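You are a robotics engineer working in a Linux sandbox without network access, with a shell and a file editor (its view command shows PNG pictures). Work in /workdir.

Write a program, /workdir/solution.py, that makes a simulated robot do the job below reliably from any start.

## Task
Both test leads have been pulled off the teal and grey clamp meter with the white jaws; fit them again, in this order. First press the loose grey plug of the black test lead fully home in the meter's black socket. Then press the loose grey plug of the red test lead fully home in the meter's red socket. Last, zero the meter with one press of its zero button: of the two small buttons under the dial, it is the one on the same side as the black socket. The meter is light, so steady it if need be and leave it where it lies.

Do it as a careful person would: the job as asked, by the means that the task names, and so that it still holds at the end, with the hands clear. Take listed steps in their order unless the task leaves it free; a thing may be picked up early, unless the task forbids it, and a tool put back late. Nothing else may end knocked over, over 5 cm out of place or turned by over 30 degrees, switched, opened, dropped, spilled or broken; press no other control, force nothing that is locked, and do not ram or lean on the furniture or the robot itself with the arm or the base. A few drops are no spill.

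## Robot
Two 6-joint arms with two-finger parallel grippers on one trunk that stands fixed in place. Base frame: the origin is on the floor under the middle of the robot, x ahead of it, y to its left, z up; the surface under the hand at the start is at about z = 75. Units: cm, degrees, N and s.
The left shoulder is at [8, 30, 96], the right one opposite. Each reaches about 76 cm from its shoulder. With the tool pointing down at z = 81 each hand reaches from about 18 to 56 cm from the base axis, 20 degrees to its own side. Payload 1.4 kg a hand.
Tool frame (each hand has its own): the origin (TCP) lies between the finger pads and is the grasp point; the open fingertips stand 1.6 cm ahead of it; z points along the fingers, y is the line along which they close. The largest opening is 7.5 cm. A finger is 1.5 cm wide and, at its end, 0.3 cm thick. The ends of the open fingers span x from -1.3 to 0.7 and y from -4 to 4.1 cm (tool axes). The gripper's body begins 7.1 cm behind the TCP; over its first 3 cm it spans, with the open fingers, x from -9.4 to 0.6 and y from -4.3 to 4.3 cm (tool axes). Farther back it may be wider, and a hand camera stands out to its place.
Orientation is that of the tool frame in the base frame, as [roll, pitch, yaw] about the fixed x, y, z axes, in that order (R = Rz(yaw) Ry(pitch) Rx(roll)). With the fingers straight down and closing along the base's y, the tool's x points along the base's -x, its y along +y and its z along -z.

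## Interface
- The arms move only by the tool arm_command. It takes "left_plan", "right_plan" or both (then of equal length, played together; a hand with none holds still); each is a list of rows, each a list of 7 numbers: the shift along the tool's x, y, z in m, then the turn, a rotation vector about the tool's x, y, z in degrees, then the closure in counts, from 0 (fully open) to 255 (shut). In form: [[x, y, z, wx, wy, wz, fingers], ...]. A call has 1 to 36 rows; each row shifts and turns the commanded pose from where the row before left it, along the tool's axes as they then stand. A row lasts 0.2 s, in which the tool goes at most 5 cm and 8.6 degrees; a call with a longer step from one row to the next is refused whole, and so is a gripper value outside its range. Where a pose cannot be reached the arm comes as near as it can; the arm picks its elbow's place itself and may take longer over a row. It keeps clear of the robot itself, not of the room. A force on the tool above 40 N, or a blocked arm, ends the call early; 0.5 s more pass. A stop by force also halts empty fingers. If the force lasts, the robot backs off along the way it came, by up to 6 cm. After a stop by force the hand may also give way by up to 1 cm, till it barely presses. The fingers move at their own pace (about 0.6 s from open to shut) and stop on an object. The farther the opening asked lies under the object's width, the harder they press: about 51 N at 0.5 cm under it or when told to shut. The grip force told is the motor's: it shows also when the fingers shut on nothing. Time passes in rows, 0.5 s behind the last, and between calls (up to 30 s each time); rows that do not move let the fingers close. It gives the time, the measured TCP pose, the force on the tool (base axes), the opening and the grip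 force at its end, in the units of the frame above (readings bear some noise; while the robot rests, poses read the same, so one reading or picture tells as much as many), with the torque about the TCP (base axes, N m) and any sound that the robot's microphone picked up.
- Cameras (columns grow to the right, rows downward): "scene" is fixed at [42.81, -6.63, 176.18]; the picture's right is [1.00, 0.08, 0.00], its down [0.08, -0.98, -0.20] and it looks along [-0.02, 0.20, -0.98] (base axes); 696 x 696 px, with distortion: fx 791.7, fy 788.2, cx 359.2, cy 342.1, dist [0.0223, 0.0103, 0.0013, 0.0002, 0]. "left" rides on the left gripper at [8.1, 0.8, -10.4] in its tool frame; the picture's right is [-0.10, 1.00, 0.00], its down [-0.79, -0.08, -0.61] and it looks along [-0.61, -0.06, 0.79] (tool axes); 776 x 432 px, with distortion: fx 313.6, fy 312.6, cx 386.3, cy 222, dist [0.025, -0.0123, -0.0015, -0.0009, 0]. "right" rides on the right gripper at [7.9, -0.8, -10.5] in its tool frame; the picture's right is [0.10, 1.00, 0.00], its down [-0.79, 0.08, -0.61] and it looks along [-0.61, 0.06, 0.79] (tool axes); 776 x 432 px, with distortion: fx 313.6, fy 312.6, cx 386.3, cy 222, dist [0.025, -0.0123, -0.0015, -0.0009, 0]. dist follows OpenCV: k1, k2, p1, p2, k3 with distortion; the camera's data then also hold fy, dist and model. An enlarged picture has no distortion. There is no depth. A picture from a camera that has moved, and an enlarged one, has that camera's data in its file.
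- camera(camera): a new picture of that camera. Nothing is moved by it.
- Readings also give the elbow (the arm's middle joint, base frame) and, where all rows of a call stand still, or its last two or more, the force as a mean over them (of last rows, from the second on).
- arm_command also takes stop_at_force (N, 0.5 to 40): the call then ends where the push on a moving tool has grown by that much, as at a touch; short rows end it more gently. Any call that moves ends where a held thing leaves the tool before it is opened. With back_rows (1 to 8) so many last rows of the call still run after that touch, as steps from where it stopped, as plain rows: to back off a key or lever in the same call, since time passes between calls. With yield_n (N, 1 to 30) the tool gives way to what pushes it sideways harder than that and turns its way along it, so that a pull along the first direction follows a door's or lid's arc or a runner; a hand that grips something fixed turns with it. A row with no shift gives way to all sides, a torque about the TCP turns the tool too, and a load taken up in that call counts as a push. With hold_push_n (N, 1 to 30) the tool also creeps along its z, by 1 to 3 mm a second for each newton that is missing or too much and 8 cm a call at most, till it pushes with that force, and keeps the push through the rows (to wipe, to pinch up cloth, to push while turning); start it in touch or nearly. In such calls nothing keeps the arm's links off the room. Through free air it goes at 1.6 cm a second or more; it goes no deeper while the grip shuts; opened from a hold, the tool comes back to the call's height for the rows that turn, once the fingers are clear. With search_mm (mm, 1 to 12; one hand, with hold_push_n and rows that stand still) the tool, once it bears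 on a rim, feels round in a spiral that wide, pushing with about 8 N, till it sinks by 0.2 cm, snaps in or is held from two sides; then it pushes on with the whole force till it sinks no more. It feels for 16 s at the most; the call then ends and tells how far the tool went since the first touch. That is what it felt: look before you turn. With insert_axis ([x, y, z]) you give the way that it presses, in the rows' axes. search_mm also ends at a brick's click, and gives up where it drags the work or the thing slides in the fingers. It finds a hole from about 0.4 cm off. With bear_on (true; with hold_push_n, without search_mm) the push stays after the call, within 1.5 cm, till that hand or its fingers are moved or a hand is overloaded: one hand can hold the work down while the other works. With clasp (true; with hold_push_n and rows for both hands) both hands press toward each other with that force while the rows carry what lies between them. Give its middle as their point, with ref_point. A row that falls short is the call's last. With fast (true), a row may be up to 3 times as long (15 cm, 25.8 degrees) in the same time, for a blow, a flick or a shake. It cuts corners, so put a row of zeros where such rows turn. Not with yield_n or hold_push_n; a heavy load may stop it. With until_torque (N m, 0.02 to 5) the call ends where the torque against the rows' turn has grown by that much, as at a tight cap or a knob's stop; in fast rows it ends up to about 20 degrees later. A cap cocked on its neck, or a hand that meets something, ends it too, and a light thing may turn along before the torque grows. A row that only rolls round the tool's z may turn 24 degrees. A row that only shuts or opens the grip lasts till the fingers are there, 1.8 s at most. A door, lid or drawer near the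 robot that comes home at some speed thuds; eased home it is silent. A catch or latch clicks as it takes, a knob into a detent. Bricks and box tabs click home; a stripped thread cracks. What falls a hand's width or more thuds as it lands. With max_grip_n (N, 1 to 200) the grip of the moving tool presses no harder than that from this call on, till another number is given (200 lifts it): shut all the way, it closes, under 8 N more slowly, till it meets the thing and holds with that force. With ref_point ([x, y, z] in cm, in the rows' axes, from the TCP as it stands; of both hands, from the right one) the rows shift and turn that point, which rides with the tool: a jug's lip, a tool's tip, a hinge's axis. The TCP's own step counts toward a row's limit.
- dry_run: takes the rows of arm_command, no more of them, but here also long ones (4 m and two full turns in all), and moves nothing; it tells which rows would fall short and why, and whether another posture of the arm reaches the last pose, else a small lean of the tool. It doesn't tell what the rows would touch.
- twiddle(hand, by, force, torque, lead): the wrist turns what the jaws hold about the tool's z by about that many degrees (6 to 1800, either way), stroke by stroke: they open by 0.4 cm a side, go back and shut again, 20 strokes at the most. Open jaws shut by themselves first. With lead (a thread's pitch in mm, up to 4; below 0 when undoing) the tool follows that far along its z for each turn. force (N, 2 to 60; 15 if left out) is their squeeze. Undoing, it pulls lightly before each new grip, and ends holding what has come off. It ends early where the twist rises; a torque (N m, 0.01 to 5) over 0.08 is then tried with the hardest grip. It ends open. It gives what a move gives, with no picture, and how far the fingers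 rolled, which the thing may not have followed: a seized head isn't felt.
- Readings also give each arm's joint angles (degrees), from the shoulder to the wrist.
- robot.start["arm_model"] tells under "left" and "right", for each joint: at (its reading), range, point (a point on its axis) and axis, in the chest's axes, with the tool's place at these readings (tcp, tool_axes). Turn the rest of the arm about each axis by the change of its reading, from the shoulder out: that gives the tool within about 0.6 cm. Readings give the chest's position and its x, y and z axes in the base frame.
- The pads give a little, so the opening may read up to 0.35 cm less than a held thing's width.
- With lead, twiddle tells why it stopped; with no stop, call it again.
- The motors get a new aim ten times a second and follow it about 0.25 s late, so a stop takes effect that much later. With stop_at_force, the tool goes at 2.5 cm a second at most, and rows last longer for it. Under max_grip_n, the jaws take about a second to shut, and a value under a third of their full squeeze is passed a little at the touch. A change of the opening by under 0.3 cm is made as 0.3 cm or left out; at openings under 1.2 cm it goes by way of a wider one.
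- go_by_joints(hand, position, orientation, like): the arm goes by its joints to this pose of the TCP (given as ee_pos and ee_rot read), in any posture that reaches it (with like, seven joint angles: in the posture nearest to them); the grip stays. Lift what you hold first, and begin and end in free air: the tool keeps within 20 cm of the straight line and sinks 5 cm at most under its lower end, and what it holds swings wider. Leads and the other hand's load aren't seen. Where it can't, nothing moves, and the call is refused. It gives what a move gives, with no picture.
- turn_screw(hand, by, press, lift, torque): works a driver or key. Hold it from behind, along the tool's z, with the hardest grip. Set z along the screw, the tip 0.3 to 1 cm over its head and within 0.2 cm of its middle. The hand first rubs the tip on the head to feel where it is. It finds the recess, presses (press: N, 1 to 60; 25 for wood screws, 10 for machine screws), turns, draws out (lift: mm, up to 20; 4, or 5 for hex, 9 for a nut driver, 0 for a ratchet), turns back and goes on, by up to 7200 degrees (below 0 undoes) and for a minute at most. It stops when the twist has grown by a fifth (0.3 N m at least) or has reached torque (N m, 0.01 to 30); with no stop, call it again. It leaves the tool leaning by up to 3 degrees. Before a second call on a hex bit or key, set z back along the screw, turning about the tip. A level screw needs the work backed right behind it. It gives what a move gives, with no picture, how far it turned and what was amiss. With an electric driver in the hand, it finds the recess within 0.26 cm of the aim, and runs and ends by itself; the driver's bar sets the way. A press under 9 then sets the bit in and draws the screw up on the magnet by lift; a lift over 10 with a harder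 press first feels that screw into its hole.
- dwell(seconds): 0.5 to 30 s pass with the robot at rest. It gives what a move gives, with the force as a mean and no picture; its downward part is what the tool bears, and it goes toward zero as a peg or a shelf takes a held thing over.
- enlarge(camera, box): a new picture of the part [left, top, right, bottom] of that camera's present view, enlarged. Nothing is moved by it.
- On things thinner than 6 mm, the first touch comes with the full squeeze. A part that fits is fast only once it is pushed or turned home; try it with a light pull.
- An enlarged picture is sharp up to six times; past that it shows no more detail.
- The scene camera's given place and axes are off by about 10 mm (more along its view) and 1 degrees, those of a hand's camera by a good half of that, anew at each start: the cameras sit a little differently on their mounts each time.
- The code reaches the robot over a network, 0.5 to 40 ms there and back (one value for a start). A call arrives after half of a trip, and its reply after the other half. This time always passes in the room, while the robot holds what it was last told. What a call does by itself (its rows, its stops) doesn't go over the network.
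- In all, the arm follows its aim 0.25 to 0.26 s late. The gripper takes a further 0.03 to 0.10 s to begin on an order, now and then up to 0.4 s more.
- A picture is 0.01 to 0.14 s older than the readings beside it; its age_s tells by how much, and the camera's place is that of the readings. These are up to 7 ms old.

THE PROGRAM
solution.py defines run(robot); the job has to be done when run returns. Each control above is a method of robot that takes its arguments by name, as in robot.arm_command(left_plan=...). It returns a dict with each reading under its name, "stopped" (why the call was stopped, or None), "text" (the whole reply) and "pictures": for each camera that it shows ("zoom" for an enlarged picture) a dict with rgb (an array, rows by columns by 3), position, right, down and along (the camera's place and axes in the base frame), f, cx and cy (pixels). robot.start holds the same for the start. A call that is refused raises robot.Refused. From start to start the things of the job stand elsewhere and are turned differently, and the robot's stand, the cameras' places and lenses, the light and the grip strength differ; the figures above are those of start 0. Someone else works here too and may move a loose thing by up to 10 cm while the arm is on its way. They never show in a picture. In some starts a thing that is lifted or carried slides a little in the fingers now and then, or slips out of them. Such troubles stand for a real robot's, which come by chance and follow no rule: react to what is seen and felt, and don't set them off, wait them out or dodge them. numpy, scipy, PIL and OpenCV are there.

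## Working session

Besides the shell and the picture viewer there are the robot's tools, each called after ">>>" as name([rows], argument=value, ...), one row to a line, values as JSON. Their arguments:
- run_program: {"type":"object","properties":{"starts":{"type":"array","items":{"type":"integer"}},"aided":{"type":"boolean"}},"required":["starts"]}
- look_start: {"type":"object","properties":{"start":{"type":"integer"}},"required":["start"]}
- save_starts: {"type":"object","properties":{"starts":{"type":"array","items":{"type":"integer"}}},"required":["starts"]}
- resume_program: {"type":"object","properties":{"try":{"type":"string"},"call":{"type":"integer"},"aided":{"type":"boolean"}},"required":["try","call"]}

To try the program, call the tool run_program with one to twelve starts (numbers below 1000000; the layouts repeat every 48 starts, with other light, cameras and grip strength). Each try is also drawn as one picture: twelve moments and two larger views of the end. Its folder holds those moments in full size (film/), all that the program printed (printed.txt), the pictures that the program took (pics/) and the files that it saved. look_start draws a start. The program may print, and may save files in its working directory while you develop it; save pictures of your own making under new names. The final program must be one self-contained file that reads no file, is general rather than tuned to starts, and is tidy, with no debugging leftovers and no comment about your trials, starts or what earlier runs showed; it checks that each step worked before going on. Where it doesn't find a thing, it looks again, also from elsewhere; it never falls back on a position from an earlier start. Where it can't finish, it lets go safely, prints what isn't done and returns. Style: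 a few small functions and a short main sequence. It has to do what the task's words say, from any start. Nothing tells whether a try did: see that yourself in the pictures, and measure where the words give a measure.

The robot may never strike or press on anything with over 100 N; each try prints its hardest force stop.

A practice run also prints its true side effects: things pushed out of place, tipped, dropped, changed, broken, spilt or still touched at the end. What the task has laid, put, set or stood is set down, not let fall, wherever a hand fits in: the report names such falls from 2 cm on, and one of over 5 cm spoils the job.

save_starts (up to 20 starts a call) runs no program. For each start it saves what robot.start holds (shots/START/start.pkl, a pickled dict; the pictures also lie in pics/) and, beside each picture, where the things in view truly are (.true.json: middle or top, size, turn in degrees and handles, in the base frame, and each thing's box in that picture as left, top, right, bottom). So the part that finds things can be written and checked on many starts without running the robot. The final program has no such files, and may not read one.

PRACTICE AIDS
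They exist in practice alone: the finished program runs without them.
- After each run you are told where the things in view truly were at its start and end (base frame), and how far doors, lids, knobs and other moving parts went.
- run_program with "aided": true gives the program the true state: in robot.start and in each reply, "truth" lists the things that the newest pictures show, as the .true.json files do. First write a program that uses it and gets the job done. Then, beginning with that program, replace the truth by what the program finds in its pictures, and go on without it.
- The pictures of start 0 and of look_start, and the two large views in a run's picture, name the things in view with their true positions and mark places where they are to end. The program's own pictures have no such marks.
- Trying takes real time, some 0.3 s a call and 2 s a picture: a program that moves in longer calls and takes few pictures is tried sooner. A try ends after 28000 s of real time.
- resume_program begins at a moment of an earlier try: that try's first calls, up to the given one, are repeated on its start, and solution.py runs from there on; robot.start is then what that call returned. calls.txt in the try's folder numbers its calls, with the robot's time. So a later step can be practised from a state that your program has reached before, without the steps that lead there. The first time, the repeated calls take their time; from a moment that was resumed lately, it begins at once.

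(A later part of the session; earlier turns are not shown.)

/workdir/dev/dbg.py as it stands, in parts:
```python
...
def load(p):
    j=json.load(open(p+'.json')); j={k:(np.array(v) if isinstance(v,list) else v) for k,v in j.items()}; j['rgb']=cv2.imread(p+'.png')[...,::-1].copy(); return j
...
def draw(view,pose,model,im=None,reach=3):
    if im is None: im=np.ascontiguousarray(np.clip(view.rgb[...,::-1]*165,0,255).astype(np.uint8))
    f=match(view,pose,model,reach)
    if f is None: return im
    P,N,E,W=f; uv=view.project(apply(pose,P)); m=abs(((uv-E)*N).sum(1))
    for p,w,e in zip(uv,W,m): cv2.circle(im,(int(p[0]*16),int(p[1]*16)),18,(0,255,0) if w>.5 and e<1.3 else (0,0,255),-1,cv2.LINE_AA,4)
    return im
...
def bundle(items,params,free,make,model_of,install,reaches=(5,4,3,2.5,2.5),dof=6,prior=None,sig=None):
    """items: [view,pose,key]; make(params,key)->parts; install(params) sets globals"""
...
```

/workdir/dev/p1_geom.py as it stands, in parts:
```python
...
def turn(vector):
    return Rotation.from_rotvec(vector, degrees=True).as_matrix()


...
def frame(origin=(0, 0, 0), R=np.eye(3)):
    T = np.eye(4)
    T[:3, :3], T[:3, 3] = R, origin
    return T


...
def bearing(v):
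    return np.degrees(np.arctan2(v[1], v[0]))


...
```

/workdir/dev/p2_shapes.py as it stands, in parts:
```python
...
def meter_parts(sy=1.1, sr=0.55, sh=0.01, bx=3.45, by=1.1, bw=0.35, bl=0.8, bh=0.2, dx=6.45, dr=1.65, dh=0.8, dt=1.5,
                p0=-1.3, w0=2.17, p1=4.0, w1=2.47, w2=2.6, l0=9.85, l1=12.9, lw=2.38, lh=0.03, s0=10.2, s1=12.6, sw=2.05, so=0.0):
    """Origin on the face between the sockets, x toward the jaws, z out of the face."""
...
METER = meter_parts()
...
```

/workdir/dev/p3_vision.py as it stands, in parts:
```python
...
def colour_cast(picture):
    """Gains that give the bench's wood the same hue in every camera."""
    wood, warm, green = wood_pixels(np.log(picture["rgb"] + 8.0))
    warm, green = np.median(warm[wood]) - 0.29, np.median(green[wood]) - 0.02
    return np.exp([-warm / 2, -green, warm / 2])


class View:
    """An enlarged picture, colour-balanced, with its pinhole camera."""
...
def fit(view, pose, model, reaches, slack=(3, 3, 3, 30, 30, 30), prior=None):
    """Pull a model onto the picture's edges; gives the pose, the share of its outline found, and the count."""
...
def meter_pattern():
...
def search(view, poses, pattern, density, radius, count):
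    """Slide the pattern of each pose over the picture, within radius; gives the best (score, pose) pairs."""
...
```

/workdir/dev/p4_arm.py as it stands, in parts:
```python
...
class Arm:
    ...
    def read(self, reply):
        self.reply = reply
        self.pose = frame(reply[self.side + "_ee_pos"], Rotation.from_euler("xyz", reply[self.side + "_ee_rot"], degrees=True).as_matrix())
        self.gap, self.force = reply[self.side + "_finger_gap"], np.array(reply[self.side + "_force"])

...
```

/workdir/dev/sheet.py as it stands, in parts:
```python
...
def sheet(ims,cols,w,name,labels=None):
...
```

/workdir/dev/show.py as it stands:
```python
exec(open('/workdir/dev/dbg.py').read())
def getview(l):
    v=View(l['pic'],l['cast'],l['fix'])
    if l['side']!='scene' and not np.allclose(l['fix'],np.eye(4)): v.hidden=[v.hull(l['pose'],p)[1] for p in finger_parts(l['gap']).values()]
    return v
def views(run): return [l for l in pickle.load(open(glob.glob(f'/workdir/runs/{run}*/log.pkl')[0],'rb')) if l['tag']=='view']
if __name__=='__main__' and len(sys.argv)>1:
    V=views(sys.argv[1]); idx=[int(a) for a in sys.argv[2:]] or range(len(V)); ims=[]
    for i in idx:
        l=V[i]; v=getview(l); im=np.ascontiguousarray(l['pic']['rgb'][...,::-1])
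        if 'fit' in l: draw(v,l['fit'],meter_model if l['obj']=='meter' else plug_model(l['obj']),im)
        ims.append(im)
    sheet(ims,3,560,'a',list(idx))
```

>>> run_program(starts=[23], aided=true)

```text
start 23: the program ran to its end; ended at 240 s after 91 calls; force stops 0; side effects: none; picture: runs/007_start23/film.png
truly, at the start (base frame, cm): black meter plug middle [40.1, -0.7, 76.2], turned -162.0 degrees; clamp meter middle [38.7, 8.6, 76.5], turned 76.0 degrees; red meter plug middle [43.8, -7.5, 75.7], turned 145.0 degrees; meter zero button middle [44.7, 6.0, 78.1], slid to -0.0 (shut 0.0, open 0.1); circuit board middle [38.6, -31.6, 78.6], turned 177.0 degrees; board holder middle [38.6, -31.6, 77.9], turned 177.0 degrees; red hook-up wire middle [41.8, -23.6, 78.3]; blue hook-up wire middle [41.3, -23.4, 78.1]; black hook-up wire middle [42.0, -23.6, 78.0]; orange hook-up wire middle [42.5, -23.8, 77.7]; needle point three middle [39.6, -38.0, 78.8], turned to 0.2 degrees (shut 0.0, open -6.0); needle point two middle [40.9, -38.2, 78.8], turned to 0.2 degrees (shut 0.0, open -6.0); probe station middle [37.8, -35.5, 76.4], turned 176.0 degrees; teal hook-up wire middle [42.8, -23.9, 77.4]; needle point one middle [41.9, -38.2, 78.8], turned to 0.2 degrees (shut 0.0, open -6.0); channel one scope probe middle [47.8, -36.4, 78.6], turned 176.0 degrees
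truly, at the end (base frame, cm): black meter plug middle [40.1, -0.7, 76.2], turned -162.0 degrees; clamp meter middle [38.7, 8.6, 76.5], turned 76.0 degrees; red meter plug middle [43.8, -7.5, 75.7], turned 145.0 degrees; meter zero button middle [44.7, 6.0, 78.1], slid to -0.0 (shut 0.0, open 0.1); usb stick middle [58.9, 5.9, 75.4], turned -110.0 degrees; circuit board middle [38.6, -31.6, 78.6], turned 177.0 degrees; board holder middle [38.6, -31.6, 77.9], turned 177.0 degrees; cartridge fuse middle [54.5, 10.0, 75.3], turned -11.0 degrees; red hook-up wire middle [41.8, -23.6, 78.3]; blue hook-up wire middle [41.3, -23.4, 78.1]; black hook-up wire middle [42.0, -23.6, 78.0]; needle point three middle [39.6, -38.0, 78.8], turned to 0.2 degrees (shut 0.0, open -6.0); orange hook-up wire middle [42.5, -23.8, 77.7]; needle point two middle [40.9, -38.2, 78.8], turned to 0.2 degrees (shut 0.0, open -6.0); probe station middle [37.8, -35.5, 76.4], turned 176.0 degrees; needle point one middle [41.9, -38.2, 78.8], turned to 0.2 degrees (shut 0.0, open -6.0)
truly, parts that move: meter zero button slides from 0 (shut) to 1 (open) mm: -0 at the start, -0 to -0 on the way, -0 at the end; needle point three turns from 0 (shut) to -6 (open) degrees: 0.2 at the start, 0.2 to 0.2 on the way, 0.2 at the end; needle point two turns from 0 (shut) to -6 (open) degrees: 0.2 at the start, 0.2 to 0.2 on the way, 0.2 at the end; needle point one turns from 0 (shut) to -6 (open) degrees: 0.2 at the start, 0.2 to 0.2 on the way, 0.2 at the end; ribbon cable turns from 0 (shut) to 80 (open) degrees: -0 at the start, -0 to -0 on the way, -0 at the end; ribbon cable turns from 0 (shut) to 80 (open) degrees: -0.1 at the start, -0.1 to -0.1 on the way, -0.1 at the end; ribbon cable turns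 from 0 (shut) to 80 (open) degrees: 0.1 at the start, 0.1 to 0.1 on the way, 0.1 at the end; meter dial turns from 0 (shut) to 105 (open) degrees: 35 at the start, 35 to 35 on the way, 35 at the end
mount right [ 0.67 -0.61 -0.58] 0.89246947
no right 0 0
no right 70 5
no right -70 10
no right -95 -5
mount left [-0.41 -0.3  -0.71] 0.77990055
no left 0 0
direct mean [-0.11  0.01 -0.03  0.29  0.2  -0.15] sd [0.12 0.1  0.12 0.12 0.2  0.14] dq [ 0.15 -0.05  0.06 -0.31 -0.15 -0.06] [0.14 0.39 0.31 0.34 0.09 0.19]
play mean [-0.06 -0.29  0.43 -0.64 -0.19  0.02] sd [0.04 0.03 0.05 0.12 0.13 0.06] dq [ 0.26  0.69  0.16 -0.39  0.34  0.42] [0.11 0.11 0.17 0.21 0.14 0.06]
slowplay mean [-0.14 -0.29  0.4  -0.64 -0.19  0.09] sd [0.04 0.02 0.04 0.08 0.09 0.13] dq [ 0.33  0.78 -0.04 -0.27  0.29  0.55] [0.07 0.07 0.11 0.1  0.15 0.14]
dither mean [-0.24 -0.04 -0.16 -0.07  0.08  0.05] sd [0.07 0.04 0.05 0.14 0.16 0.08] dq [ 0.21  0.15 -0.6   0.41  0.    0.28] [0.06 0.08 0.06 0.15 0.08 0.06]
cart mean [-0.07 -0.01  0.36 -0.5  -0.43 -0.1 ] sd [0.03 0.04 0.03 0.08 0.07 0.03] dq [-0.06  0.98 -0.42  0.06  0.28 -0.06] [0.03 0.06 0.05 0.08 0.07 0.03]
direct mean [-0.14  0.13  0.25  0.05 -0.14  0.42] sd [0.06 0.04 0.23 0.15 0.27 0.05] dq [ 0.03  0.76 -0.86  0.19 -0.34  0.3 ] [0.02 0.39 0.6  0.51 0.03 0.07]
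play mean [-0.24 -0.28  0.61 -0.78 -0.15 -0.04] sd [0.03 0.04 0.21 0.16 0.26 0.11] dq [ 0.2   1.09 -0.8   0.21  0.41  0.49] [0.05 0.31 0.33 0.31 0.12 0.1 ]
slowplay mean [-0.25 -0.31  0.87 -0.9  -0.36  0.04] sd [0.04 0.05 0.11 0.13 0.1  0.18] dq [ 0.24  1.44 -0.94  0.25  0.35  0.59] [0.04 0.11 0.11 0.09 0.16 0.12]
dither mean [-0.34  0.07 -0.25 -0.11  0.35  0.15] sd [0.06 0.03 0.13 0.06 0.13 0.1 ] dq [ 0.04  0.49 -1.38  0.64  0.1   0.31] [0.02 0.13 0.21 0.15 0.06 0.09]
cart mean [-0.17  0.12  0.47 -0.35 -0.17 -0.04] sd [0.06 0.05 0.26 0.1  0.26 0.05] dq [-0.11  1.15 -1.17  0.34  0.28  0.02] [0.04 0.24 0.12 0.1  0.08 0.04]
```

```bash
cd /workdir; cat > dev/t10.py <<'E'
sys_argv=None
import sys; sys.argv=sys.argv[:1]
exec(open('dev/show.py').read())
items=[]
for l in views('007'):
    if 'guess' not in l: continue
    v=getview(l); g=l['guess']
    cand=search(v,[g@frame(R=turn(a*Z)) for a in (-10,-5,0,5,10)],*meter_pattern(),4,2)
    p,q,n=max([fit(v,p,meter_model,(0.6,0.4,0.3,0.2,0.1,0.05,0.03)) for s,p in cand],key=lambda r:r[2]); print(cand[0][0],q,n,p[:3,3],p[:3,2]); items.append([v,p,0])
V=views('006')
for i in (9,10,12,25):
    l=V[i]; items.append([getview(l),l['fit'],0])
cast=colour_cast(load('runs/004_start0/pics/000_scene'))
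for n in ('001','002'):
    v=View(load(f'runs/004_start0/pics/{n}_zoom'),cast); p,q,n=fit(v,frame([53.44,1.52,78.5],turn(-4*Z)),meter_model,(0.3,0.2,0.1,0.05)); print(q,n); items.append([v,p,0])
import inspect
params={k:v.default for k,v in inspect.signature(meter_parts).parameters.items()}
def make(p,k): return meter_parts(**p)
def install(p): METER.update(meter_parts(**p))
bundle(items,params,[k for k in params if k!='sy'],make,lambda k:meter_model,install,(14,10,8,6,4,3,2.5))
for v,p,c in items: print(p[:3,3],p[:3,2],round(bearing(p[:3,0]),1),fit(v,p,meter_model,(0.03,))[1:])
sheet([draw(v,p,meter_model) for v,p,c in items[:8:2]+items[-4:-2]],2,776,'a')
print({k:round(v,3) for k,v in params.items()})
E
time python3 dev/t10.py
```

```text
0.8681811690330505 0.42864922 191.6062 [48.01  5.66 77.94] [0.04 0.   1.  ]
0.8979402780532837 0.5433294 229.285 [48.21  5.55 77.88] [ 0.04 -0.01  1.  ]
0.8601304292678833 0.74385 306.4662 [47.94  6.16 77.98] [0.03 0.03 1.  ]
0.7676979899406433 0.7931258 356.90662 [48.24  6.25 78.27] [0.03 0.03 1.  ]
0.9005638360977173 0.7620862 371.136 [48.1   6.39 78.1 ] [0.04 0.03 1.  ]
0.7691587209701538 0.59416884 243.01506 [47.86  6.   77.92] [0.03 0.02 1.  ]
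0.8632151484489441 0.80040324 397.0 [48.12  6.54 77.89] [0.04 0.02 1.  ]
0.86491936 429.0
0.70987815 318.7353
median miss 0.2631429996151877 {'sr': (0.533, 0.001), 'sh': (0.135, 0.002), 'bx': (3.493, 0.004), 'by': (1.1, 0.002), 'bw': (0.344, 0.001), 'bl': (0.789, 0.002), 'bh': (0.156, 0.002), 'dx': (6.488, 0.008), 'dr': (1.624, 0.003), 'dh': (0.552, 0.007), 'dt': (1.627, 0.004), 'p0': (-1.298, 0.002), 'w0': (2.19, 0.003), 'p1': (3.96, 0.054), 'w1': (2.503, 0.003), 'w2': (2.649, 0.005), 'l0': (9.95, 0.012), 'l1': (13.029, 0.016), 'lw': (2.407, 0.004), 'lh': (0.038, 0.004), 's0': (10.288, 0.013), 's1': (12.687, 0.016), 'sw': (2.055, 0.003), 'so': (-0.108, 0.001)}
[48.15  5.75 77.83] [0.04 0.01 1.  ] 166.8 (np.float32(0.73717046), np.float32(329.5152))
[48.28  5.67 77.79] [ 0.04 -0.01  1.  ] 166.6 (np.float32(0.7395772), np.float32(318.0182))
[48.11  6.07 77.84] [0.03 0.03 1.  ] 166.0 (np.float32(0.9149035), np.float32(376.94025))
[48.32  6.26 78.18] [0.03 0.04 1.  ] 167.1 (np.float32(0.95422244), np.float32(430.3543))
[48.14  6.29 78.  ] [0.03 0.02 1.  ] 166.6 (np.float32(0.89144635), np.float32(433.24292))
[48.03  6.02 77.82] [0.03 0.03 1.  ] 166.3 (np.float32(0.81599474), np.float32(335.37384))
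[48.15  6.49 77.77] [0.03 0.   1.  ] 166.8 (np.float32(0.96869516), np.float32(477.5667))
[47.61  2.82 77.74] [ 0.02 -0.04  1.  ] -7.8 (np.float32(0.8002019), np.float32(349.68823))
[47.65  2.74 77.73] [ 0.01 -0.04  1.  ] -7.5 (np.float32(0.6131148), np.float32(187.0))
[47.62  2.73 77.74] [ 0.01 -0.04  1.  ] -7.5 (np.float32(0.60553634), np.float32(175.0))
[47.65  2.61 77.67] [ 0.01 -0.04  1.  ] -7.3 (np.float32(0.7828168), np.float32(245.02167))
[53.5   1.69 77.89] [0.02 0.06 1.  ] -4.1 (np.float32(0.9857434), np.float32(484.0))
[53.48  1.66 78.13] [0.03 0.05 1.  ] -4.0 (np.float32(0.97291195), np.float32(431.0))
{'sy': 1.1, 'sr': 0.533, 'sh': 0.135, 'bx': 3.493, 'by': 1.1, 'bw': 0.344, 'bl': 0.789, 'bh': 0.156, 'dx': 6.488, 'dr': 1.624, 'dh': 0.552, 'dt': 1.627, 'p0': -1.298, 'w0': 2.19, 'p1': 3.96, 'w1': 2.503, 'w2': 2.649, 'l0': 9.95, 'l1': 13.029, 'lw': 2.407, 'lh': 0.038, 's0': 10.288, 's1': 12.687, 'sw': 2.055, 'so': -0.108}
real	0m22.702s
user	0m23.136s
sys	0m0.328s
```

View /workdir/viz/a.png

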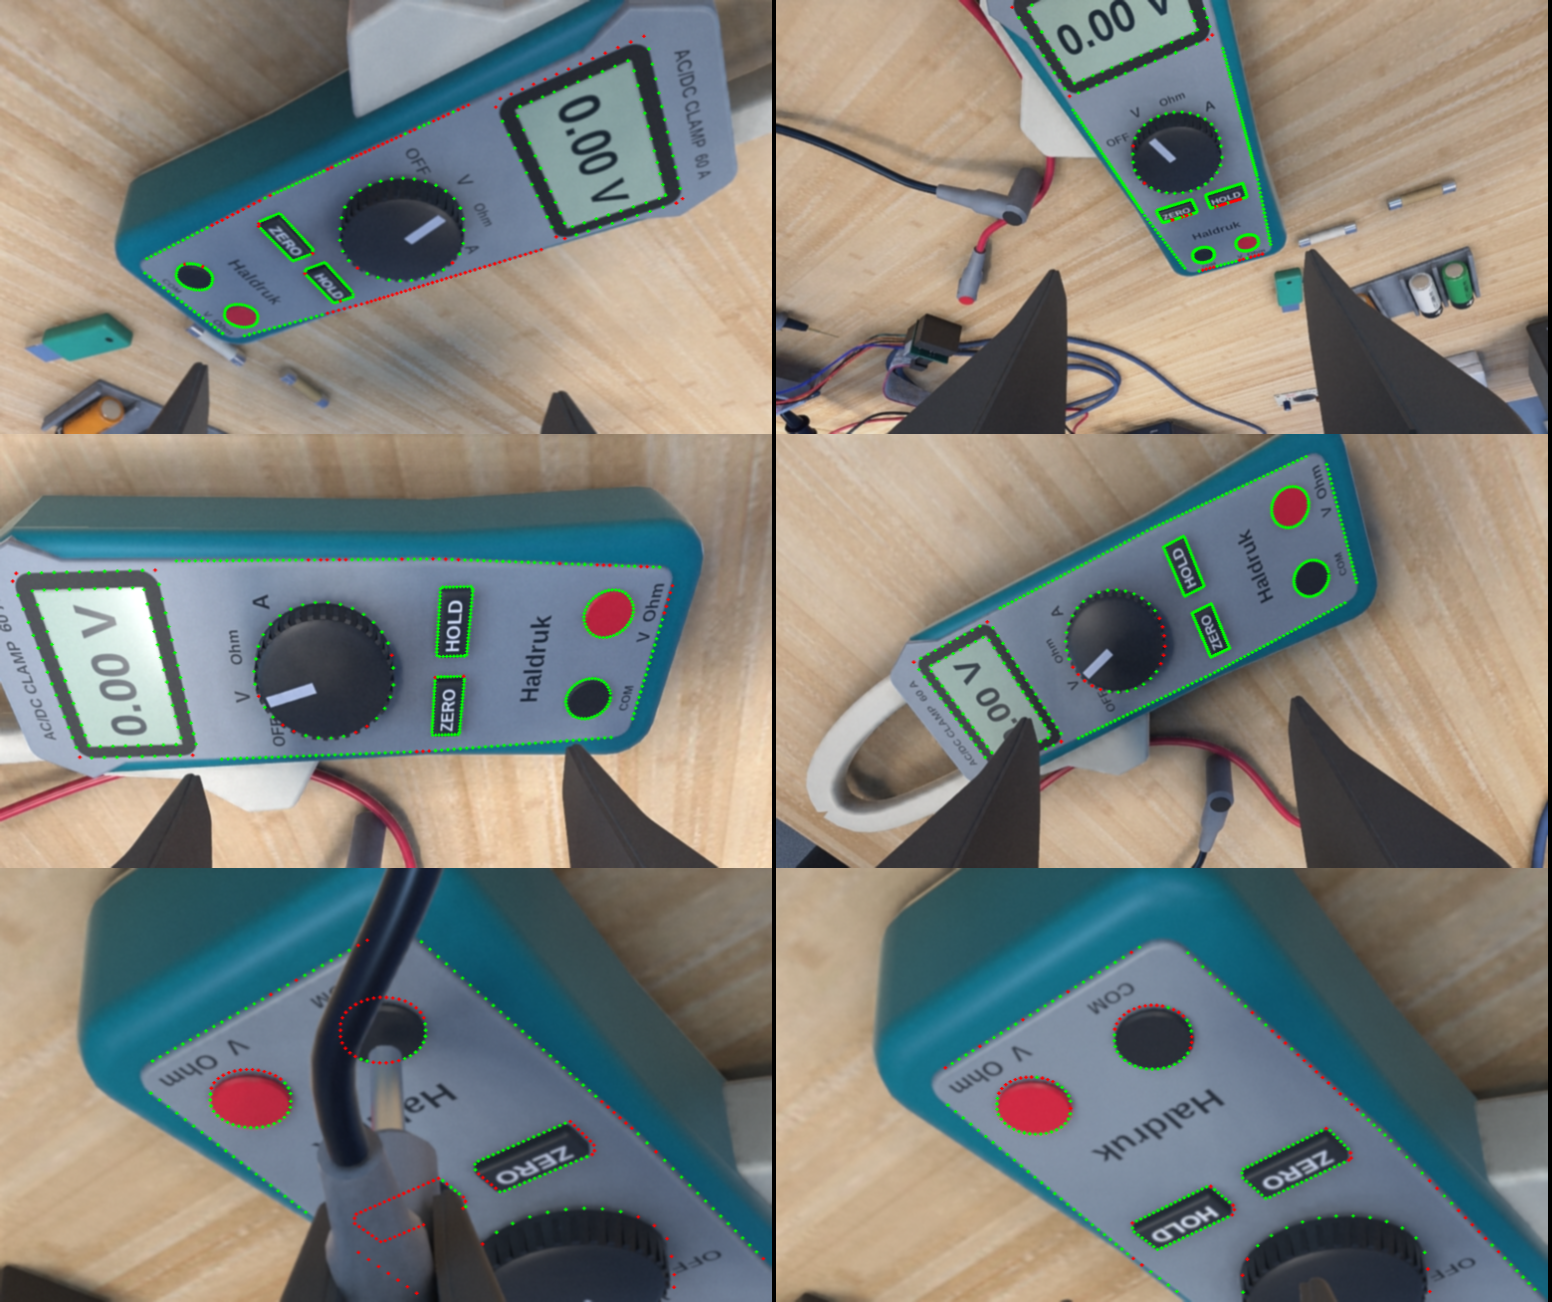

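```bash
cd /workdir && ls dev runs && cat dev/p1_geom.py dev/p2_shapes.py dev/p3_vision.py
```

```text
dev:
base.py
dbg.py
e1.py
e2.py
e3.py
e4.py
ecommon.py
p1_geom.py
p2_shapes.py
p3_vision.py
p4_arm.py
sheet.py
show.py
t1.py
t10.py
t2.py
t3.py
t4.py
t5.py
t6.py
t7.py
t8.py
t9.py
tab.py

runs:
004_start0
005_start0
006_start4
007_start23
import cv2
import numpy as np
from scipy.optimize import least_squares
from scipy.spatial.transform import Rotation

X, Y, Z = np.eye(3)


# ---------------------------------------------------------------- geometry (cm, degrees)

def unit(v):
    return v / np.linalg.norm(v, axis=-1, keepdims=True)


def turn(vector):
    return Rotation.from_rotvec(vector, degrees=True).as_matrix()


def turn_of(R):
    return Rotation.from_matrix(R).as_rotvec(degrees=True)


def frame(origin=(0, 0, 0), R=np.eye(3)):
    T = np.eye(4)
    T[:3, :3], T[:3, 3] = R, origin
    return T


def apply(T, points):
    return np.asarray(points, float) @ T[:3, :3].T + T[:3, 3]


def shifted(T, by):
    return frame(T[:3, 3] + by, T[:3, :3])


def angle(a, b):
    return np.degrees(np.arccos(np.clip(unit(a) @ unit(b), -1, 1)))


def bearing(v):
    return np.degrees(np.arctan2(v[1], v[0]))


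def ramp(value, zero, one):
    return np.clip((value - zero) / (one - zero), 0, 1)


inv = np.linalg.inv


# ---------------------------------------------------------------- shapes, as sets of convex parts

def rings(profile, axis=Z, origin=(0, 0, 0)):
    """A turned part from (place along the axis, radius) pairs."""
    a = np.linspace(0, 2 * np.pi, 32, endpoint=False)[:, None]
    circle = np.cos(a) * Y + np.sin(a) * np.cross(axis, Y)
    return np.vstack([origin + s * axis + r * circle for s, r in profile])


def slab(x0, x1, y0, y1, heights):
    return np.array([(x, y, z) for x in (x0, x1) for y in (y0, y1) for z in heights])


def plug_parts(H, tail_z, L1, L2, rb=0.55, rc=0.416, ch=0.229, r0=0.513, r1=0.513, r2=0.394, r3=0.295, st=0.218, cb=0.2, ct=0.023, droop=0.0, pl=1.0, pr=0.2):
    """Origin under the barrel, z up the barrel, x along the tail."""
    up, axis = tail_z * Z, turn(droop * Y) @ X
    return {"barrel": rings([(0, rb - cb), (cb, rb), (H - ch, rb), (H - ct, rc)]),
            "neck": rings([(0, r0), (L1, r1), (L1 + st, r2)], axis, up),
            "tail": rings([(L1 + st, r2), (L2, r3)], axis, up),
            "cap": rings([(H - ct, rc), (H, rc)]),
            "pin": rings([(-pl, pr), (0, pr)]),
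            "lead": rings([(L2, 0.18), (L2 + 0.7, 0.18)], axis, up)}


PLUGS = {"black": plug_parts(2.903, 2.38, 1.613, 3.24), "red": plug_parts(1.591, 1.061, 2.066, 4.105)}


def meter_parts(sy=1.1, sr=0.55, sh=0.01, bx=3.45, by=1.1, bw=0.35, bl=0.8, bh=0.2, dx=6.45, dr=1.65, dh=0.8, dt=1.5,
                p0=-1.3, w0=2.17, p1=4.0, w1=2.47, w2=2.6, l0=9.85, l1=12.9, lw=2.38, lh=0.03, s0=10.2, s1=12.6, sw=2.05, so=0.0):
    """Origin on the face between the sockets, x toward the jaws, z out of the face."""
    return {"black": rings([(0, sr), (sh, sr)], Z, (0, sy + so, 0)),
            "red": rings([(0, sr), (sh, sr)], Z, (0, -sy + so, 0)),
            "zero": slab(bx - bw, bx + bw, by - bl, by + bl, (0, bh)),
            "hold": slab(bx - bw, bx + bw, -by - bl, -by + bl, (0, bh)),
            "dial": rings([(0, dr), (dh, dt)], Z, (dx, 0, 0)),
            "bezel": slab(l0, l1, -lw, lw, (0, lh)),
            "screen": slab(s0, s1, -sw, sw, (lh,)),
            "panel": np.array([(x, s * w, 0) for x, w in ((p0, w0), (p1, w1), (13.5, w2)) for s in (-1, 1)])}


METER = meter_parts()


def finger_parts(gap, z0=1.45, xf=0.69, xr=-0.57, t0=0.288, zk=-1.264, tk=0.726, xk=0.705, sweep=0.79, t2=1.392, x2=0.79, wedge=0.015):
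    """Both fingers in the tool frame: the slim end of each, and its thick root."""
    def section(side, z, front, thick):
        pad, rear = gap / 2 + wedge * (z0 - z), xr - sweep * (z0 - z)
        return [(front, side * pad, z), (front, side * (pad + thick), z), (rear, side * pad, z), (rear, side * (pad + 0.3), z)]
    parts = {}
    for side in (-1, 1):
        kink = section(side, zk, xk, tk)
        parts["end", side] = np.array(section(side, z0, xf, t0) + kink)
        parts["root", side] = np.array(kink + section(side, -3.15, x2, t2))
    return parts


# ---------------------------------------------------------------- pictures

def wood_pixels(log):
    warm, green = log[..., 0] - log[..., 2], log[..., 1] - (log[..., 0] + log[..., 2]) / 2
    return (warm > 0.12) & (warm < 0.75) & (abs(green) < 0.12) & (log[..., 1] > 4.3), warm, green


def colour_cast(picture):
    """Gains that give the bench's wood the same hue in every camera."""
    wood, warm, green = wood_pixels(np.log(picture["rgb"] + 8.0))
    warm, green = np.median(warm[wood]) - 0.29, np.median(green[wood]) - 0.02
    return np.exp([-warm / 2, -green, warm / 2])


class View:
    """An enlarged picture, colour-balanced, with its pinhole camera."""

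    def __init__(self, picture, cast, fix=np.eye(4)):
        self.axes = np.array([picture["right"], picture["down"], picture["along"]]) @ fix[:3, :3].T
        self.position = apply(fix, picture["position"])
        self.f, self.centre = picture["f"], np.array([picture["cx"], picture["cy"]])
        rgb = cv2.GaussianBlur(((picture["rgb"] + 8.0) * cast).astype(np.float32), (0, 0), 0.8)
        wood = wood_pixels(np.log(rgb[::3, ::3]))[0]
        self.rgb = rgb / (np.median(rgb[::3, ::3, 1][wood]) if wood.mean() > 0.05 else 170)
        self.size = np.array(rgb.shape[1::-1])
        self.hidden = []

    def project(self, points):
        p = (points - self.position) @ self.axes.T
        return self.f * p[..., :2] / np.maximum(p[..., 2:], 0.5) + self.centre

    def scale(self, point):
        """Pixels per cm at a point."""
        return self.f / max((point - self.position) @ self.axes[2], 0.5)

    def ray(self, pixel):
        return np.append((pixel - self.centre) / self.f, 1) @ self.axes

    def sample(self, pixels):
        pixels = pixels.astype(np.float32)
        return cv2.remap(self.rgb, pixels[..., 0], pixels[..., 1], cv2.INTER_LINEAR, borderMode=cv2.BORDER_REPLICATE)

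    def hull(self, pose, part):
        """Outline of a convex part: its vertex numbers and their pixels."""
        pixels = self.project(apply(pose, part))
        order = cv2.convexHull(pixels.astype(np.float32), returnPoints=False)[:, 0]
        return order, pixels[order]


def colours(rgb):
    """How much each pixel looks grey, red, dark and teal, from 0 to 1."""
    r, g, b = np.moveaxis(np.log(rgb), -1, 0)
    warm, green = r - b, g - (r + b) / 2
    plain = ramp(warm, 0.12, 0.0) * ramp(warm, -0.75, -0.55) * ramp(abs(green), 0.16, 0.10)
    return {"grey": plain * ramp(g, -1.25, -0.9),
            "red": ramp(r - g, 0.25, 0.45),
            "black": ramp(np.maximum(r, g), -0.55, -0.95) * ramp(g - r, 0.55, 0.35),
            "teal": ramp(g - r, 0.3, 0.55) * ramp(b - g, 0.4, 0.25)}


def outside(polygon, pixels):
    """Signed distance of pixels from a convex polygon, positive outside."""
    edges = np.roll(polygon, -1, 0) - polygon
    normals = edges[:, ::-1] * [1, -1] / (np.linalg.norm(edges, axis=1)[:, None] + 1e-9)
    return (pixels @ normals.T - (polygon * normals).sum(1)).max(1)


def outline(view, pose, parts, name, step, covers=()):
    """Samples along the visible outline of one part: model points and outward normals in the picture."""
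    order, polygon = view.hull(pose, parts[name])
    edges = np.roll(polygon, -1, 0) - polygon
    lengths = np.linalg.norm(edges, axis=1)
    ends = np.cumsum(lengths)
    scale = view.scale(apply(pose, parts[name].mean(0)))
    along = np.arange(step * scale / 2, ends[-1], step * scale)[:2000]
    k = np.searchsorted(ends, along)
    share = (1 - (ends[k] - along) / lengths[k])[:, None]
    points = parts[name][order[k]] * (1 - share) + parts[name][np.roll(order, -1)[k]] * share
    pixels = view.project(apply(pose, points))
    seen = ((pixels > 4) & (pixels < view.size - 5)).all(1)
    for cover in covers:
        seen &= outside(view.hull(pose, parts[cover])[1], pixels) > 0.02 * scale
    for cover in view.hidden:
        seen &= outside(cover, pixels) > 0.06 * scale
    TRACE.append((name, order[k][seen], np.roll(order, -1)[k][seen], share[seen]))
    return points[seen], (edges[k][:, ::-1] * [1, -1] / lengths[k, None])[seen]


TRACE = []


def find_edges(view, pixels, normals, reach, rate):
    """Along each normal, the offset of the best edge within reach, and how good it is."""
    offsets = np.arange(-np.ceil(reach) - 4, np.ceil(reach) + 5)
    strip = view.sample(pixels[:, None] + offsets[:, None] * normals[:, None])
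    inner, outer = strip[:, :-6], strip[:, 6:]
    slope = np.linalg.norm(strip[:, 4:-2] - strip[:, 2:-4], axis=-1)
    peak = np.zeros(slope.shape, bool)
    peak[:, 1:-1] = (slope[:, 1:-1] >= slope[:, :-2]) & (slope[:, 1:-1] > slope[:, 2:])
    worth = peak * rate(inner, outer) * slope / (slope + 0.12)
    k = (worth * np.exp(-0.5 * (offsets[3:-3] / reach) ** 2)).argmax(1).clip(1, slope.shape[1] - 2)
    rows = np.arange(len(k))
    before, at, after = slope[rows, k - 1], slope[rows, k], slope[rows, k + 1]
    return offsets[3:-3][k] + np.clip((after - before) / (4 * at - 2 * before - 2 * after + 1e-6), -0.5, 0.5), worth[rows, k]


def match(view, pose, model, reach):
    """Model outline points, their normals, the edges found for them and the weights of these."""
    found = []
    for points, normals, rate in model(view, pose):
        if len(points):
            pixels = view.project(apply(pose, points))
            offsets, worth = find_edges(view, pixels, normals, reach, rate)
            found.append((points, normals, pixels + offsets[:, None] * normals, ramp(worth, 0.05, 0.3)))
    return [np.concatenate(column) for column in zip(*found)] if found else None


def fit(view, pose, model, reaches, slack=(3, 3, 3, 30, 30, 30), prior=None):
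    """Pull a model onto the picture's edges; gives the pose, the share of its outline found, and the count."""
    prior = pose if prior is None else prior
    scale = view.scale(pose[:3, 3])
    for reach in reaches:
        reach = max(reach * scale, 2.5)
        found = match(view, pose, model, reach)
        if found is None or found[3].sum() < 8:
            return pose, 0.0, 0
        points, normals, edges, weights = found

        def moved(step):
            return pose @ frame(step[:3], turn(step[3:]))

        def misses(T):
            return ((view.project(apply(T, points)) - edges) * normals).sum(1)

        def residuals(step):
            T = moved(step)
            drift = inv(prior) @ T
            miss = misses(T) / max(reach / 5, 0.6)
            return np.concatenate([np.sqrt(weights * np.log1p(miss ** 2)) * np.sign(miss),
                                   np.append(drift[:3, 3], turn_of(drift[:3, :3])) / slack])

        pose = moved(least_squares(residuals, np.zeros(6), method="lm", x_scale=[1, 1, 1, 20, 20, 20], max_nfev=60).x)
    good = weights * (abs(misses(pose)) < max(1.2, 0.02 * scale))
    return pose, good.mean(), good.sum()


def contrast(channels, sign):
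    """Rates edges that get brighter (sign 1) or darker (sign -1) toward the outside."""
    def rate(inner, outer):
        return ramp(sign * np.log(outer[..., channels].mean(-1) / inner[..., channels].mean(-1)), 0.05, 0.3)
    return rate


def plug_model(colour, pin=False):
    parts, body = PLUGS[colour], ("barrel", "neck", "tail")

    def body_edge(inner, outer):
        return colours(inner)["grey"] * (1 - 0.5 * colours(outer)["grey"])

    def cap_edge(inner, outer):
        return contrast([1], 1)(inner, outer) * (1 - 0.7 * colours(inner)["grey"] * colours(outer)["grey"] * ramp(inner[..., 1], 0.5, 0.8))

    def model(view, pose):
        for name in body:
            yield *outline(view, pose, parts, name, 0.07, [n for n in parts if n != name and (pin or n != "pin")]), body_edge
        if angle(pose[:3, 2], view.position - apply(pose, parts["cap"].mean(0))) < 82:
            yield *outline(view, pose, parts, "cap", 0.06), cap_edge
    return model


def meter_model(view, pose):
    def on_panel(inner, outer):
        return contrast([1, 2], 1)(inner, outer) * colours(outer)["grey"]

    def panel_edge(inner, outer):
        return colours(inner)["grey"] * contrast([0], -1)(inner, outer) * ramp(np.log(outer[..., 1] / outer[..., 0]), 0.1, 0.3)

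    for name in ("black", "red", "zero", "hold"):
        yield *outline(view, pose, METER, name, 0.08, ["dial"]), on_panel
    yield *outline(view, pose, METER, "dial", 0.3), on_panel
    yield *outline(view, pose, METER, "bezel", 0.3, ["dial"]), on_panel
    yield *outline(view, pose, METER, "screen", 0.3, ["dial"]), contrast([1], -1)
    points, normals = outline(view, pose, METER, "panel", 0.15, ["dial", "zero", "hold"])
    keep = (points[:, 0] < 9.5) & ((points[:, 0] > -0.9) | (abs(points[:, 1]) < 1.8))
    TRACE[-1] = (TRACE[-1][0], *[c[keep] for c in TRACE[-1][1:]])
    yield points[keep], normals[keep], panel_edge


def finger_model(gap):
    parts = finger_parts(gap)

    def edge(inner, outer):
        return contrast([0], 1)(inner, outer) * ramp(inner.max(-1), 0.75, 0.55)

    def model(view, pose):
        for name in parts:
            points, normals = outline(view, pose, parts, name, 0.06, [n for n in parts if n != name])
            keep = points[:, 2] > -1.6
            TRACE[-1] = (TRACE[-1][0], *[c[keep] for c in TRACE[-1][1:]])
            yield points[keep], normals[keep], edge
    return model


def stencil(view, pose, parts, names, k, half, grow=0):
    """Mask of some parts, k times the picture's scale, centred on the pose's origin."""
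    mask = np.zeros((2 * half + 1, 2 * half + 1), np.uint8)
    for name in names:
        polygon = (view.hull(pose, parts[name])[1] - view.project(pose[:3, 3])) * k + half
        cv2.fillConvexPoly(mask, np.round(polygon * 16).astype(np.int32), 1, shift=4)
    return cv2.dilate(mask, np.ones((3, 3), np.uint8), iterations=grow).astype(np.float32)


def spread(mask, least=1):
    return mask / max(mask.sum(), least)


def plug_pattern(colour):
    parts = PLUGS[colour]

    def pattern(view, pose, k):
        def mask(names, grow=0):
            return stencil(view, pose, parts, names, k, 44, grow)
        cap = mask(["cap"]) * (angle(pose[:3, 2], view.position - pose[:3, 3]) < 82)
        body = mask(["barrel", "neck", "tail"]) * (1 - cap)
        around = mask(["barrel", "neck", "tail"], 3) * (1 - mask(parts))
        lead = mask(["lead"]) * (1 - body)
        return {"grey": spread(body) - spread(around), colour: 0.3 * spread(cap, 12) + 0.3 * spread(lead, 8) - 0.5 * spread(body)}
    return pattern, 8.0


def meter_pattern():
    parts = dict(METER, case=slab(-2.2, 12, -3, 3, (0,)))

    def pattern(view, pose, k):
        def mask(*names):
            return stencil(view, pose, parts, names, k, 75)
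        dark = mask("black", "zero", "hold", "dial")
        face = mask("panel") * (1 - dark) * (1 - mask("red", "bezel"))
        return {"grey": 0.4 * spread(face) - 0.2 * spread(dark), "teal": 0.4 * spread(mask("case") * (1 - mask("panel"))) - 0.4 * spread(face),
                "red": 0.3 * spread(mask("red")) - 0.3 * spread(face), "black": 0.15 * spread(mask("black")) + 0.15 * spread(mask("dial")) - 0.3 * spread(face)}
    return pattern, 5.0


def search(view, poses, pattern, density, radius, count):
    """Slide the pattern of each pose over the picture, within radius; gives the best (score, pose) pairs."""
    k = density / view.scale(poses[0][:3, 3])
    planes = colours(view.rgb)
    for plane in planes.values():
        for polygon in view.hidden:
            cv2.fillConvexPoly(plane, np.round(polygon).astype(np.int32), 0)
    planes = {name: cv2.resize(plane, None, fx=k, fy=k, interpolation=cv2.INTER_AREA) for name, plane in planes.items()}
    found = []
    for pose in poses:
        kernels = pattern(view, pose, k)
        pad, reach = len(kernels["grey"]) // 2, int(radius * density)
        corner = np.round((view.project(pose[:3, 3]) + 0.5) * k - 0.5) - reach
        window = np.float32([[1, 0, pad - corner[0]], [0, 1, pad - corner[1]]])
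        area = cv2.warpAffine(np.dstack([planes[name] for name in kernels]), window, (2 * (reach + pad) + 1,) * 2)
        _, score, _, spot = cv2.minMaxLoc(cv2.matchTemplate(area, np.dstack(list(kernels.values())).astype(np.float32), cv2.TM_CCORR))
        ray = view.ray((corner + spot + 0.5) / k - 0.5)
        found.append((score, frame(view.position + ray * (pose[2, 3] - view.position[2]) / min(ray[2], -0.05), pose[:3, :3])))
    return sorted(found, key=lambda f: -f[0])[:count]
```

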